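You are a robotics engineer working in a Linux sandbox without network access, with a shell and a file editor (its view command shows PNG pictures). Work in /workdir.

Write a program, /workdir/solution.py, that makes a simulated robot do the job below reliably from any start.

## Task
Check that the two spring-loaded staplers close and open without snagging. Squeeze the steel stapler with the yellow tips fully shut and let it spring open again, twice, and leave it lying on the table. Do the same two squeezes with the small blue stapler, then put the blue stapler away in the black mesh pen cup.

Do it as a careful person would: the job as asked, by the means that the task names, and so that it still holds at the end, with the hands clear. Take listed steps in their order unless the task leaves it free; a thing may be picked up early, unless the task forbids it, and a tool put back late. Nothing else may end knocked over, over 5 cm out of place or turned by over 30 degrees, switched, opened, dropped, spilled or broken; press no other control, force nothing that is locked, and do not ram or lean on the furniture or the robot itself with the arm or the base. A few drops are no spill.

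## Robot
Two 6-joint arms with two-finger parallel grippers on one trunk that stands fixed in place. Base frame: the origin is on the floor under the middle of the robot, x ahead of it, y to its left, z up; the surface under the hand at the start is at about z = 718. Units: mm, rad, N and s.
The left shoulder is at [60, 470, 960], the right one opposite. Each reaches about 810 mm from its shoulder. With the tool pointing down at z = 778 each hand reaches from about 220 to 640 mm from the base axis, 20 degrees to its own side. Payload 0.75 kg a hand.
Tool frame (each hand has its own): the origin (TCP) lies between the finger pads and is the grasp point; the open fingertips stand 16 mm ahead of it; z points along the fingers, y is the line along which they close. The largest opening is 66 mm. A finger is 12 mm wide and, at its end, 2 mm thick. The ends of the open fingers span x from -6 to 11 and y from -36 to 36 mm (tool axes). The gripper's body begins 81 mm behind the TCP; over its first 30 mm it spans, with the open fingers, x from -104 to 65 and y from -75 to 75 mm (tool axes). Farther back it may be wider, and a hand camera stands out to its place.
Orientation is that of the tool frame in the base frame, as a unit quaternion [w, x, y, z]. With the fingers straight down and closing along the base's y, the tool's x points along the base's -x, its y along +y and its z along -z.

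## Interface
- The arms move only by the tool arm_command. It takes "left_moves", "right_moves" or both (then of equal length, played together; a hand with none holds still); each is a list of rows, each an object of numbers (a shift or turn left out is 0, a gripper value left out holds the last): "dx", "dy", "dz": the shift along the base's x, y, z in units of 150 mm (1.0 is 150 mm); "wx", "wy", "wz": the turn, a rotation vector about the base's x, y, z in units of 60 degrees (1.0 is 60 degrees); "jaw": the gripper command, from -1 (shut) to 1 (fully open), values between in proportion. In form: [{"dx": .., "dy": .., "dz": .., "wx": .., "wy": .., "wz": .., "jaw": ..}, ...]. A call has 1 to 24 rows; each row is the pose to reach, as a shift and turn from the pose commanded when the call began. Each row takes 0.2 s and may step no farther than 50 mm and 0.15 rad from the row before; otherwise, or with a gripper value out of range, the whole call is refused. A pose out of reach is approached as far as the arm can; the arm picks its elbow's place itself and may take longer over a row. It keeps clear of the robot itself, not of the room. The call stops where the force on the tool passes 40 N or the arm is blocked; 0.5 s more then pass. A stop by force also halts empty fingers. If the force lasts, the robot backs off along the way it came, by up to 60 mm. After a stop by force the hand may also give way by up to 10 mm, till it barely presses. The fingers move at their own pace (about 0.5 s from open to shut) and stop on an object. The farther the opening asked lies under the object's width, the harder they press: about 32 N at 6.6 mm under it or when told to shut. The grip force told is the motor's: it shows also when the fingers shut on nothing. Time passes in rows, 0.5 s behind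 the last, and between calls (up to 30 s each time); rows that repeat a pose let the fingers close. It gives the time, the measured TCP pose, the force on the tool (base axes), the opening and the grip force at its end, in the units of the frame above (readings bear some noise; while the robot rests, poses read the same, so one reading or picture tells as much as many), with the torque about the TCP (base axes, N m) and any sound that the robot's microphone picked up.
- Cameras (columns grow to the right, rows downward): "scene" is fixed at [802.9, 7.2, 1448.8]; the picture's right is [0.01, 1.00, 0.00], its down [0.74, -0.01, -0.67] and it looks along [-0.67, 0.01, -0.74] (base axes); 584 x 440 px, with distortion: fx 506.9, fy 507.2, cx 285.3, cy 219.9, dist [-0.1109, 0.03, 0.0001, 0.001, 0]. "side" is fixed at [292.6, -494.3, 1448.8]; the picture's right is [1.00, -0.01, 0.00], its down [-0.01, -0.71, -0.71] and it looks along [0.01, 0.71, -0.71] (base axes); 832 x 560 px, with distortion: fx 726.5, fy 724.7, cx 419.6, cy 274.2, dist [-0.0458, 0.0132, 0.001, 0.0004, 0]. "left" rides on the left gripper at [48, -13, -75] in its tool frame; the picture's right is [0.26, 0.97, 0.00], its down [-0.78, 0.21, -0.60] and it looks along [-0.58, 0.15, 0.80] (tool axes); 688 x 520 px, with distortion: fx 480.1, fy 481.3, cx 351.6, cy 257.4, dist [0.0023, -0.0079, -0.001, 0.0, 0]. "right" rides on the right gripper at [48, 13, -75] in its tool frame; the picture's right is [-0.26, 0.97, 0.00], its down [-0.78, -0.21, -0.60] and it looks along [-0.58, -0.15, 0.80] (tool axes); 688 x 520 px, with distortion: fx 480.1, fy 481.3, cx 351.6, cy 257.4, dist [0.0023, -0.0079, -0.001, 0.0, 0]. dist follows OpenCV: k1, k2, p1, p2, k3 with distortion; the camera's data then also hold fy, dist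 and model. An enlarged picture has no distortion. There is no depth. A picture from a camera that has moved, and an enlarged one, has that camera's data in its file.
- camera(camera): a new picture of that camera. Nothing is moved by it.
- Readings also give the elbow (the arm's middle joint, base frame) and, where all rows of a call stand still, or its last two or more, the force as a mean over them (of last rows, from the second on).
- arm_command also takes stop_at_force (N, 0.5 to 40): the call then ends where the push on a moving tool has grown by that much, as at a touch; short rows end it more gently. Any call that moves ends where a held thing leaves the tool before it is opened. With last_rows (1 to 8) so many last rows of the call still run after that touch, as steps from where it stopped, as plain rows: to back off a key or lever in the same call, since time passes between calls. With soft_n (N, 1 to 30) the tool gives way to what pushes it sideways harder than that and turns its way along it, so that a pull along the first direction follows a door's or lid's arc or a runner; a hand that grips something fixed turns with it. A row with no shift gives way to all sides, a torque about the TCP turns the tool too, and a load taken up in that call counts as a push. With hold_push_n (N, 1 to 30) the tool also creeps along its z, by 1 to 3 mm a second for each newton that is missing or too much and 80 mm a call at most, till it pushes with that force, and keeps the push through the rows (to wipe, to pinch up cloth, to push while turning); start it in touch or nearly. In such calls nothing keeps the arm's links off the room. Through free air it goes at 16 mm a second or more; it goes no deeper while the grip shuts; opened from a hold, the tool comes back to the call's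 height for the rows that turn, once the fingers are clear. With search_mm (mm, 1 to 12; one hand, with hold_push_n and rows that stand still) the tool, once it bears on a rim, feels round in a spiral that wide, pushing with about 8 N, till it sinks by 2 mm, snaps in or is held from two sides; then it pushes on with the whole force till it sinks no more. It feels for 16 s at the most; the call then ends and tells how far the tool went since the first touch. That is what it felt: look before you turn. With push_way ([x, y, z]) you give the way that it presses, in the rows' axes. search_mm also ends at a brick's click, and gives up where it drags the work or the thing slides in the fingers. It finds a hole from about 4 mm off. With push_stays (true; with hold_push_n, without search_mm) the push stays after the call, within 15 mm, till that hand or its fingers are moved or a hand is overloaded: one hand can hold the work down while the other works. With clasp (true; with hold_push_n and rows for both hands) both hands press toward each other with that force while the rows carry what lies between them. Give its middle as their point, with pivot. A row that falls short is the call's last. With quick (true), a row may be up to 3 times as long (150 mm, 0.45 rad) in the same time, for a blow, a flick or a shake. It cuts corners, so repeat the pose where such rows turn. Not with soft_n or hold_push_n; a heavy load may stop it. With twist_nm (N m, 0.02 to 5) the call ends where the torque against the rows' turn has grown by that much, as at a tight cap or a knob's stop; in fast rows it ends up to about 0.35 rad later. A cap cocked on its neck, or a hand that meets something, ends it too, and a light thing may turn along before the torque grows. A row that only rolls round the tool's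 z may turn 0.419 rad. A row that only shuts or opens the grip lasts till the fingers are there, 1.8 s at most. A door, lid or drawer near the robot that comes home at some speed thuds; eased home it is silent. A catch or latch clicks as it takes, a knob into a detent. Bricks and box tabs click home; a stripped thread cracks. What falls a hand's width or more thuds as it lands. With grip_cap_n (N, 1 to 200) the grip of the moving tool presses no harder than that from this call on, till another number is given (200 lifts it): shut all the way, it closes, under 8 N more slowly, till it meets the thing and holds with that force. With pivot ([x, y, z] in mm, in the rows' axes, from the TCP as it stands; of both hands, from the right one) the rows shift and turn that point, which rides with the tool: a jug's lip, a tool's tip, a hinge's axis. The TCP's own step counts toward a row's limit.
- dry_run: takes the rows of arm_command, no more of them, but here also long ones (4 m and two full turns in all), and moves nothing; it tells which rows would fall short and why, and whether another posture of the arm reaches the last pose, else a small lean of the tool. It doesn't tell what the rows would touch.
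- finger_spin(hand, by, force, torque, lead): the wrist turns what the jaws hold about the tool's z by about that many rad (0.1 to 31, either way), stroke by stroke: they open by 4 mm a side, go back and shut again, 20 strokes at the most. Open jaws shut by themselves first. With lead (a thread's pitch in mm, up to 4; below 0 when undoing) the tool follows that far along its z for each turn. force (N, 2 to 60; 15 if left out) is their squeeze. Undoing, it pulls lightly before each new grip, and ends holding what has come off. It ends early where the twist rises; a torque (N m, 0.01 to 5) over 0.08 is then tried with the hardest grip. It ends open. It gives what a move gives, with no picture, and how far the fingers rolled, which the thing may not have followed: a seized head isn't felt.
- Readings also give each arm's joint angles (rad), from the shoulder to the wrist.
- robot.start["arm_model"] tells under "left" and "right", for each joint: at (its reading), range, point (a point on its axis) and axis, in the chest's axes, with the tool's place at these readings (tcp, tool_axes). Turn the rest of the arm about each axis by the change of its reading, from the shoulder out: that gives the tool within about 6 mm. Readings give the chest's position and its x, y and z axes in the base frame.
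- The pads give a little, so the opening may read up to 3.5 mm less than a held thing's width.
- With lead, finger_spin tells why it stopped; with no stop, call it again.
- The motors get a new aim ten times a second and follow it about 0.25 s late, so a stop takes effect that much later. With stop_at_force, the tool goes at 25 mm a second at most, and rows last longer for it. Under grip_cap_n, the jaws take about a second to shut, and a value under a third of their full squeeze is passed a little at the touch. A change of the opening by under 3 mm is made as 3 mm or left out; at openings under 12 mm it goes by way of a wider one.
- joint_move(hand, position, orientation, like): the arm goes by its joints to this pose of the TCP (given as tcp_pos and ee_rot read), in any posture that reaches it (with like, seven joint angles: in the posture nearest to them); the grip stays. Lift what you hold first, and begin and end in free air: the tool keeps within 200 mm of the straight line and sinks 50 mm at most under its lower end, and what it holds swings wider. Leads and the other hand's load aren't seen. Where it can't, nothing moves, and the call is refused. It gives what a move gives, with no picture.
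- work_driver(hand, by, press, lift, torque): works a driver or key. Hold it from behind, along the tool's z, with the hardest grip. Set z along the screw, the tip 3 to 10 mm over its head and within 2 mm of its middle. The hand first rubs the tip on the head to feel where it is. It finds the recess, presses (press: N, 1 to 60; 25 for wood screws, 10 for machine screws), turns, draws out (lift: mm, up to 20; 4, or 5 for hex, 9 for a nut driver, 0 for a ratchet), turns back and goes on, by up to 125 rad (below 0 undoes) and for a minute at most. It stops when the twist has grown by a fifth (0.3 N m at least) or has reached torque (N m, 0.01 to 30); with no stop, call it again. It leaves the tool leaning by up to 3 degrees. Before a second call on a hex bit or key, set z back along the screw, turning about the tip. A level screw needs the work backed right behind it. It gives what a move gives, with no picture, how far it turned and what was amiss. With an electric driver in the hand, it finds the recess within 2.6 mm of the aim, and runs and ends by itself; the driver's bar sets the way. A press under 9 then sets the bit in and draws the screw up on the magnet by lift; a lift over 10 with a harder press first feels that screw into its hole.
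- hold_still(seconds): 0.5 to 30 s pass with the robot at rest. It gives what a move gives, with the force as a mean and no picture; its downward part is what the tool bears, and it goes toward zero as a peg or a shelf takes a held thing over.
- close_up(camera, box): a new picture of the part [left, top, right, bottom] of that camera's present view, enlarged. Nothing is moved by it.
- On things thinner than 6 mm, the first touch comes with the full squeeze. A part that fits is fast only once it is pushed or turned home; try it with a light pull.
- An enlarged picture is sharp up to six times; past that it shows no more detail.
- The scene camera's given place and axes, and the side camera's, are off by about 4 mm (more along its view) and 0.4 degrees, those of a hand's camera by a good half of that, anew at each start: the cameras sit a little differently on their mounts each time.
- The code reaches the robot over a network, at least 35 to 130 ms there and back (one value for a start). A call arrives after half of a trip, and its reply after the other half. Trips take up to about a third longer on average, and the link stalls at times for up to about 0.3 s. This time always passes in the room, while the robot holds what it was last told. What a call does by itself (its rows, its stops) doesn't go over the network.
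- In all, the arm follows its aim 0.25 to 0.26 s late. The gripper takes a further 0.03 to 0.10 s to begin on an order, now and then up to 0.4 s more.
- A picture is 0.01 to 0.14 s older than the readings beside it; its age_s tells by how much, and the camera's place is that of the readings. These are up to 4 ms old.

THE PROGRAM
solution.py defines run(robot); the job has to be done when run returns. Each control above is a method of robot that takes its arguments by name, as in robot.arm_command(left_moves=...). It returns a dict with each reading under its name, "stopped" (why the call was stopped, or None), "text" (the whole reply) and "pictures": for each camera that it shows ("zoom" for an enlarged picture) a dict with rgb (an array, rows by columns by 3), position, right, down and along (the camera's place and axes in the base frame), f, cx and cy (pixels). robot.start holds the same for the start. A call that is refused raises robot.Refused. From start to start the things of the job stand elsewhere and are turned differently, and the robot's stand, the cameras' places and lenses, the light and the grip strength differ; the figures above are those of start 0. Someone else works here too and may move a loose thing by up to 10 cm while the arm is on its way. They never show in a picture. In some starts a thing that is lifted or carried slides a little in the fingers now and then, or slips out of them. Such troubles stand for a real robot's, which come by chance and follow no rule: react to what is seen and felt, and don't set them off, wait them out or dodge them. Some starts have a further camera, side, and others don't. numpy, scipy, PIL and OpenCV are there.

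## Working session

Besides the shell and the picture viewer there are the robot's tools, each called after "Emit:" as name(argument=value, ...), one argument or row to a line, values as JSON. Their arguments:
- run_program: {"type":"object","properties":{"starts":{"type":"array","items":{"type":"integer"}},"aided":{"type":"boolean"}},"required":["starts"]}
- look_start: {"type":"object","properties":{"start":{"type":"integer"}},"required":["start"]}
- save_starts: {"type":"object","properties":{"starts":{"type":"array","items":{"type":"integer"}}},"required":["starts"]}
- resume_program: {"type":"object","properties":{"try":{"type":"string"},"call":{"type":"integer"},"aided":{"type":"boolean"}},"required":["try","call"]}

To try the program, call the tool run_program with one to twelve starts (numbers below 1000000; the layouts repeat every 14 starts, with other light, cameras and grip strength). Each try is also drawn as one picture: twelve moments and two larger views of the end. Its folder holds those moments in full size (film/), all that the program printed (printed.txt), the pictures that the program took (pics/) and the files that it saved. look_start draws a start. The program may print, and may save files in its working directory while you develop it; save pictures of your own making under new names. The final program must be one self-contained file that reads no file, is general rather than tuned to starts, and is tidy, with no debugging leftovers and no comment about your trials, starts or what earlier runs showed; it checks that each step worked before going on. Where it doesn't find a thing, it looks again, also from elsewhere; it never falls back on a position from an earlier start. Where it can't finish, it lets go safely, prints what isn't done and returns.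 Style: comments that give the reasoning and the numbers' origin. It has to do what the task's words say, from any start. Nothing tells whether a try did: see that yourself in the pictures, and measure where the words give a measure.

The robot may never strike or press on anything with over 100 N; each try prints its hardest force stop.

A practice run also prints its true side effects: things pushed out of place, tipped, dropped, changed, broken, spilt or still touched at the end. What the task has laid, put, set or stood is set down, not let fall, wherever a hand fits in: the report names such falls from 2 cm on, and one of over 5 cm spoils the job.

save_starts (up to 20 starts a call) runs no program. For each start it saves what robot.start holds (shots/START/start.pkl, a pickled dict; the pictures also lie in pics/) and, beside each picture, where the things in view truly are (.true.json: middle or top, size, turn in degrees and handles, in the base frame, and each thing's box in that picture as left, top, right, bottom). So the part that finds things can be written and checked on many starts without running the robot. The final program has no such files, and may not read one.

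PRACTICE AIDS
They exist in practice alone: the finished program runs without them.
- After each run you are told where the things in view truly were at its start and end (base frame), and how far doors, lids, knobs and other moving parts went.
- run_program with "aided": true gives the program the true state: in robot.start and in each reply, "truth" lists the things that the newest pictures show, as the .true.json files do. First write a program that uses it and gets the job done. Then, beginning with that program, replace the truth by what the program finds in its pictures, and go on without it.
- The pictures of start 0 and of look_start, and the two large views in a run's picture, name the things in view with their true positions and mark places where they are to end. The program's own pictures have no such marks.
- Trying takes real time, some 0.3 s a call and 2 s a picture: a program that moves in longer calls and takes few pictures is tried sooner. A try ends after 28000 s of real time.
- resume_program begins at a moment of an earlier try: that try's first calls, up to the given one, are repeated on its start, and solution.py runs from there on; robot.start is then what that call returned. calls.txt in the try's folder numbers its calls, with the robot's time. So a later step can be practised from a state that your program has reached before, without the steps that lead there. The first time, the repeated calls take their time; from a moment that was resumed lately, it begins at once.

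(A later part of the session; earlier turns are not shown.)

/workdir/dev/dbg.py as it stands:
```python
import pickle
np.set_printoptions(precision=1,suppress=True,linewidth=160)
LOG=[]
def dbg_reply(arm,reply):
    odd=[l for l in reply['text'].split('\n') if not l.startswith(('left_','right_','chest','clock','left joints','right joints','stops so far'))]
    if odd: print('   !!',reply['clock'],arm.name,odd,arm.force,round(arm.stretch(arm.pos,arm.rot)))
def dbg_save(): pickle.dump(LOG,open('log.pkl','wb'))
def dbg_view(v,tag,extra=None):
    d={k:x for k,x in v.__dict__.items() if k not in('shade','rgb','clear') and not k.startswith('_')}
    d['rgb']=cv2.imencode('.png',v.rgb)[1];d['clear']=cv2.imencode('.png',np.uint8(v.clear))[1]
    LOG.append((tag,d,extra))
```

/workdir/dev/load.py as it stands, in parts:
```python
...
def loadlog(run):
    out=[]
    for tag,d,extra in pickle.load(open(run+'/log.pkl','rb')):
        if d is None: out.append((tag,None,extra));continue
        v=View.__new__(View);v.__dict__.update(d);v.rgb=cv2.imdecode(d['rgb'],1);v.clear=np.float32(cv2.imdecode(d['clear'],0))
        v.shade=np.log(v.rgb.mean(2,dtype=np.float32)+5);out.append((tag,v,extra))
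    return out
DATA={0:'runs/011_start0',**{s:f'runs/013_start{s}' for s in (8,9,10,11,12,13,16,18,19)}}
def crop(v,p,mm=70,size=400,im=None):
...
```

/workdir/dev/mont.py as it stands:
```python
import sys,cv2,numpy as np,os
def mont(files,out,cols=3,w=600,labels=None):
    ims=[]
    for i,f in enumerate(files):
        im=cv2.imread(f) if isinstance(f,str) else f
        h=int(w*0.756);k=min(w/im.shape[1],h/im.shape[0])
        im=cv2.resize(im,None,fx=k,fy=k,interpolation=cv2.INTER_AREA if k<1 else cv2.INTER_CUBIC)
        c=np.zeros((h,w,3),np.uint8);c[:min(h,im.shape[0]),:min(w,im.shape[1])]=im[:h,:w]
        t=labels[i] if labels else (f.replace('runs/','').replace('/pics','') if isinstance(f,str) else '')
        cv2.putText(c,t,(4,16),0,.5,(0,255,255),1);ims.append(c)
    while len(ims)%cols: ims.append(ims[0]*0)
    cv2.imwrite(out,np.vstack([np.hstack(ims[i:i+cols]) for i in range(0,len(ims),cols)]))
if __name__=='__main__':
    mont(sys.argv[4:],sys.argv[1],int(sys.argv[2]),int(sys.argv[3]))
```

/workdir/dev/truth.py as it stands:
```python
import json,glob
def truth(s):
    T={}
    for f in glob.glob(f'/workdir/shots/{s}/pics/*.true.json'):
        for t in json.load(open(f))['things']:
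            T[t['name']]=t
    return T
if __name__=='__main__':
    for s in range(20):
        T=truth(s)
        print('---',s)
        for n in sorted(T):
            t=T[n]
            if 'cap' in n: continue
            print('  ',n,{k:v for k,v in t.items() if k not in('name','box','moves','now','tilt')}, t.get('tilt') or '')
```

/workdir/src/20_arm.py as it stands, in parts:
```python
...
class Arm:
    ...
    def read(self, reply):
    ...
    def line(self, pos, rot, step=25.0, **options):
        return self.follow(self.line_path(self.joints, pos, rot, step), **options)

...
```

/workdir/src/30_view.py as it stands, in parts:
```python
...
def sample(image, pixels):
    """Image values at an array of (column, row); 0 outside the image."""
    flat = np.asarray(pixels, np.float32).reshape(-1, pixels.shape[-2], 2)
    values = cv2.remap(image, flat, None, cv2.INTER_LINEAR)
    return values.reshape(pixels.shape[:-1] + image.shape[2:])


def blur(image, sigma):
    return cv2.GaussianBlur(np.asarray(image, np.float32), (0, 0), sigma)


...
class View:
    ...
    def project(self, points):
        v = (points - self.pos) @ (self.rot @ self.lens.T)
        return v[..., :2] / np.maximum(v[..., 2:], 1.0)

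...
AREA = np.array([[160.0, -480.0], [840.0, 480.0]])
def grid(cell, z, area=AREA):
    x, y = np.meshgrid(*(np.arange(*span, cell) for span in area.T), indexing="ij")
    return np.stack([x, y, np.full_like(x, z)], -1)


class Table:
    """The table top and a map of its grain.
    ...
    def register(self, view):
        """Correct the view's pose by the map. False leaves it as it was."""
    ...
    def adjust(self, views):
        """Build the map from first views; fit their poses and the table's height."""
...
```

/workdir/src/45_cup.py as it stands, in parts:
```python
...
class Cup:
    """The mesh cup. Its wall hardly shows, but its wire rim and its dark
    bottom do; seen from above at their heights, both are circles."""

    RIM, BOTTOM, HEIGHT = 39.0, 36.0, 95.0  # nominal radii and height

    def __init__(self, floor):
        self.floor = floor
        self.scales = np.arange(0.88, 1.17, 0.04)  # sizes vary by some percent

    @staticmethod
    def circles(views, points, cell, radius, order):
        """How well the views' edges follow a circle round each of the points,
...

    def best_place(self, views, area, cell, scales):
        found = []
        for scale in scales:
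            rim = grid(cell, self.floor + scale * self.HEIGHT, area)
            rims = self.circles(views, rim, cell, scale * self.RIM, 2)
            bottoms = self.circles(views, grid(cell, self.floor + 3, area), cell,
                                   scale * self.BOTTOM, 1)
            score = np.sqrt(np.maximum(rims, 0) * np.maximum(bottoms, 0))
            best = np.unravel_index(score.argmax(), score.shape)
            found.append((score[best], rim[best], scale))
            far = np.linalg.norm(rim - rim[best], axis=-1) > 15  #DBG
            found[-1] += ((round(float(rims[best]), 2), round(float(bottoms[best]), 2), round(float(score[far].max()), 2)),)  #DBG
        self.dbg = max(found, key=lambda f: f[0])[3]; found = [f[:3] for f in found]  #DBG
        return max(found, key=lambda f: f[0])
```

View /tmp/m.png

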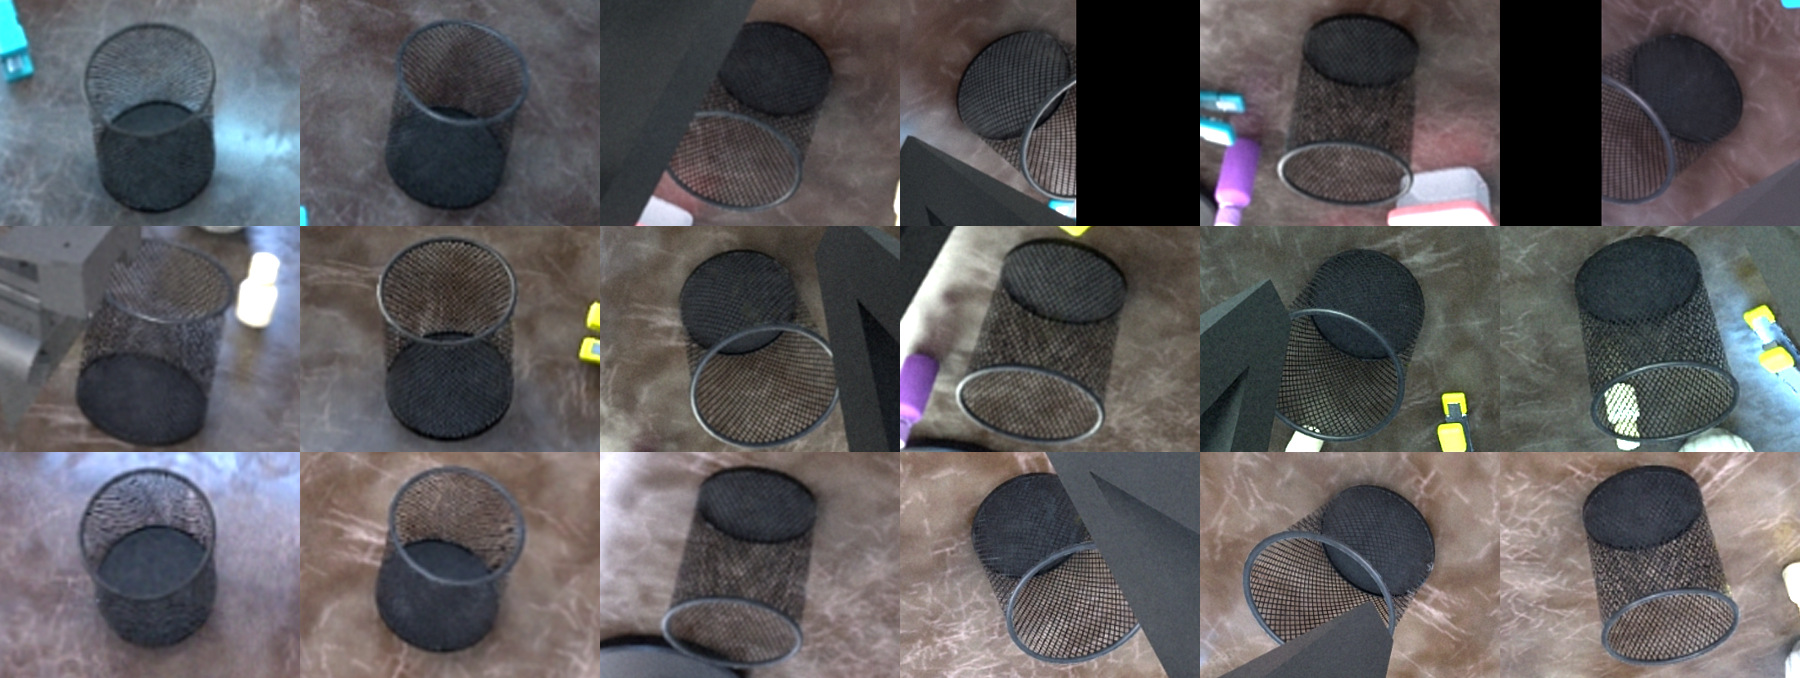

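```bash
cd /workdir && sed -i 's/RIM, BOTTOM, HEIGHT = 39.0, 36.0, 95.0/RIM, BOTTOM, HEIGHT = 40.0, 42.0, 95.5/' src/45_cup.py && cat > /tmp/a.py <<'E'
exec(open('dev/load.py').read())
for s,d in list(DATA.items())+[(s,f'runs/012_start{s}') for s in range(1,8)]:
    L=loadlog(d);T=truth(s);z=[e for t,v,e in L if t=='z'][0];V=[v for t,v,e in L if t in('fixed','survey')]
    if '012' in d:
        for v in V: v.pos,v.rot=v.told
        tb=Table();tb.adjust(V);z=tb.z
        for t,v,e in L:
            if 'stapler' in t: v.pos,v.rot=v.told;tb.register(v)
        exec(open('dev/dbg.py').read())
        for t,v,e in L: dbg_view(v,t,e) if v is not None else LOG.append((t,v,z if t=='z' else e))
        pickle.dump(LOG,open(d+'/log.pkl','wb'))
    c=Cup(z);t0=time.time();sc,p,k=c.best_place(V,AREA,2.,c.scales);t=T['black mesh pen cup'];print(s,'cup',round(float(sc),2),c.dbg,end=' ')
    sc,p,k=c.best_place(V,np.array([p[:2]-60,p[:2]+60]),1.,k+np.arange(-3,4)*.01);print(round(float(sc),2),p-np.r_[t['centre'][:2],t['foot_top_z'][1]],round(k-t['size'][2]/96,2))
    o=[]
    for v in V:
        if sample(v.clear,v.project(p[None]-[0,0,45]))[0]<.5: continue
        s2,p2,_=c.best_place([v],np.array([p[:2]-170,p[:2]+170]),1.,[k]);o.append(f'{s2:.2f}/{c.dbg[2]:.2f}:{np.linalg.norm(p2-p):.0f}')
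    print('     ',*o)
E
python3 /tmp/a.py; sed -i "s/^DATA={0:'runs\/011_start0',/DATA={0:'runs\/011_start0',**{s:f'runs\/012_start{s}' for s in range(1,8)},/" dev/load.py
```

```text
0 cup 0.51 (0.41, 0.64, 0.2) 0.51 [ 0.   2.  -0.9] 0.0
      0.50/0.21:2 0.15/0.12:1 0.46/0.17:0 0.50/0.18:2 0.38/0.16:0 0.35/0.17:1 0.31/0.15:25
8 cup 0.7 (0.6, 0.81, 0.24) 0.69 [-2.  2. -4.] 0.0
      0.43/0.14:0 0.49/0.22:0 0.48/0.19:0 0.49/0.17:0 0.50/0.14:0 0.48/0.16:0 0.47/0.11:0 0.47/0.12:1 0.51/0.15:1
9 cup 0.67 (0.57, 0.79, 0.28) 0.68 [ 0.  1. -1.] 0.0
      0.52/0.21:1 0.50/0.17:1 0.45/0.13:0 0.52/0.15:0 0.48/0.13:1 0.44/0.16:1 0.42/0.14:0 0.39/0.15:0
10 cup 0.6 (0.48, 0.76, 0.23) 0.64 [ 1.   2.  -3.3] -0.0
      0.50/0.18:0 0.42/0.15:1 0.35/0.12:0 0.35/0.19:1 0.53/0.19:0 0.33/0.16:0 0.45/0.15:1
11 cup 0.59 (0.45, 0.77, 0.21) 0.63 [ 0.  -1.   0.4] 0.01
      0.34/0.15:1 0.48/0.20:0 0.47/0.13:0 0.49/0.14:0 0.37/0.12:0 0.45/0.14:1
12 cup 0.61 (0.47, 0.79, 0.33) 0.63 [ 1.   5.  -1.3] 0.01
      0.50/0.18:1 0.18/0.18:167 0.36/0.18:0 0.55/0.18:1 0.40/0.15:0 0.36/0.16:1 0.52/0.17:1
13 cup 0.62 (0.49, 0.78, 0.2) 0.67 [-1.   3.  -2.5] -0.0
      0.51/0.22:1 0.50/0.19:1 0.50/0.16:0 0.50/0.14:1 0.39/0.14:1 0.43/0.15:0
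16 cup 0.68 (0.55, 0.84, 0.18) 0.7 [ 3.   4.  -0.7] 0.01
      0.52/0.15:0 0.48/0.16:0 0.52/0.14:0 0.51/0.18:1 0.44/0.13:0 0.43/0.15:1 0.48/0.10:0 0.46/0.12:1
18 cup 0.59 (0.48, 0.73, 0.17) 0.63 [ 2.  -4.  -0.3] 0.0
      0.44/0.15:0 0.48/0.25:0 0.48/0.15:0 0.32/0.19:1 0.50/0.16:0 0.37/0.11:0 0.31/0.14:1 0.38/0.13:1
19 cup 0.63 (0.48, 0.82, 0.15) 0.68 [-3.  1.  2.] 0.01
      0.52/0.23:1 0.46/0.14:0 0.50/0.17:1 0.37/0.11:1 0.42/0.11:1 0.47/0.12:1
1 cup 0.67 (0.55, 0.82, 0.24) 0.68 [-4.  -1.  -0.6] -0.01
      0.47/0.17:1 0.48/0.18:0 0.51/0.17:0 0.41/0.13:0 0.24/0.12:1 0.44/0.13:0 0.50/0.19:0
2 cup 0.65 (0.53, 0.79, 0.21) 0.68 [0.  4.  2.9] -0.0
      0.54/0.16:0 0.45/0.15:0 0.50/0.14:1 0.50/0.19:0 0.42/0.14:0 0.41/0.16:1 0.46/0.11:1 0.47/0.12:0
3 cup 0.64 (0.53, 0.77, 0.23) 0.67 [-4.   0.   0.2] -0.01
      0.48/0.14:1 0.48/0.21:0 0.54/0.16:1 0.33/0.13:0 0.41/0.13:1 0.45/0.16:1
4 cup 0.56 (0.47, 0.67, 0.18) 0.58 [ 1. -1.  1.] 0.0
      0.39/0.19:1 0.43/0.15:1 0.34/0.18:1 0.50/0.15:1 0.32/0.15:2 0.38/0.13:1
5 cup 0.65 (0.55, 0.76, 0.19) 0.69 [-2.   3.  -0.1] -0.0
      0.51/0.22:0 0.48/0.17:0 0.38/0.14:0 0.52/0.17:1 0.40/0.11:1 0.46/0.13:1
6 cup 0.66 (0.53, 0.83, 0.19) 0.72 [ 0.   0.  -0.8] 0.0
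      0.52/0.23:0 0.50/0.20:0 0.53/0.18:1 0.29/0.12:1 0.54/0.15:0 0.52/0.16:1
7 cup 0.66 (0.53, 0.82, 0.21) 0.7 [ 0. -1.  2.] 0.01
      0.48/0.23:0 0.47/0.15:0 0.43/0.15:0 0.55/0.19:1 0.40/0.14:0 0.41/0.19:1 0.51/0.14:0
```

```bash
cd /workdir && python3 - <<'E'
p='src/45_cup.py';s=open(p).read()
s=s[:s.index('    def best_place')]+'''    def best_place(self, views, area, cell, scales):
        found = []
        for scale in scales:
            rim = grid(cell, self.floor + scale * self.HEIGHT, area)
            rims = self.circles(views, rim, cell, scale * self.RIM, 2)
            bottoms = self.circles(views, grid(cell, self.floor + 3, area), cell,
                                   scale * self.BOTTOM, 1)
            score = np.sqrt(np.maximum(rims, 0) * np.maximum(bottoms, 0))
            best = np.unravel_index(score.argmax(), score.shape)
            found.append((score[best], rim[best], scale))
        return max(found, key=lambda f: f[0])

    def find(self, views):
        """Search the whole table; the size is kept once known. True if found."""
        known = self.scale is not None
        # Sizes vary by some percent; the rim's image stays sharp over 4 %.
        scales = [self.scale] if known else np.arange(0.88, 1.17, 0.04)
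        _, rim, scale = self.best_place(views, AREA, 2.0, scales)
        scales = [scale] if known else scale + 0.01 * np.arange(-3, 4)
        score, rim, scale = self.best_place(views, rim[:2] + [[-70], [70]], 1.0, scales)
        # The cup scores 0.35 to 0.7, chance arcs and the white cup under 0.3.
        if score > 0.33:
            self.rim, self.scale = rim, scale
        self.dbg = round(float(score), 2)  #DBG
        return score > 0.33


'''
s=s.replace("        self.scales = np.arange(0.88, 1.17, 0.04)  # sizes vary by some percent\n","        self.rim = self.scale = None  # the middle of the rim, and the size\n")
open(p,'w').write(s)
E
cat > /tmp/a.py <<'E'
exec(open('dev/load.py').read())
def clutter(views,floor):
    pts=np.array([grid(4.,floor+h) for h in np.arange(20,130,8)])
    seen=np.zeros(pts.shape[:-1],np.float32);hits=seen.copy()
    for v in views:
        px=v.project(pts);clear=sample(v.clear,px)>.99
        rgb=np.log(blur(v.rgb,1)+10)
        d=rgb-np.median(sample(rgb,px[0])[clear[0]],0)
        thing=(d.max(2)>.5)|(np.ptp(d,axis=2)>.4)
        seen+=clear;hits+=clear*sample(np.float32(thing),px)
    return pts,(hits>=.8*seen)&(seen>=3),seen
ims=[];lab=[]
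for s,d in DATA.items():
    if s>13: continue
    L=loadlog(d);T=truth(s);z=[e for t,v,e in L if t=='z'][0];V=[v for t,v,e in L if t in('fixed','survey')]
    t0=time.time();pts,occ,seen=clutter(V,z);H=(occ*(pts[...,2]-z)).max(0)
    im=cv2.resize(cv2.applyColorMap(np.uint8(H*2),cv2.COLORMAP_JET)*(H>0)[...,None]+np.uint8(50*(seen[4]<3)*(H==0))[...,None],None,fx=2,fy=2,interpolation=0)
    for n,t in T.items():
        if 'size' in t and 'cap' not in n:
            c=(np.array(t['centre'][:2])-AREA[0])/2;cv2.polylines(im,[cv2.boxPoints(((c[1],c[0]),(t['size'][1]/2,t['size'][0]/2),-t.get('yaw',0))).astype(np.int32)],True,(255,255,255))
    ims.append(im);lab.append(f'{s} {time.time()-t0:.1f}')
    if s in(5,10):
        v=V[0];im=v.rgb[...,::-1].copy()
        for zz in (772,833):
            q=v.project(np.array([[172,-450,zz],[172,450,zz]],float)).astype(int);cv2.line(im,q[0].tolist(),q[1].tolist(),(0,0,255),1)
        ims.append(im);lab.append('')
mont(ims,'/tmp/m.png',4,470,lab)
E
python3 /tmp/a.py
```

```text
(no output)
```

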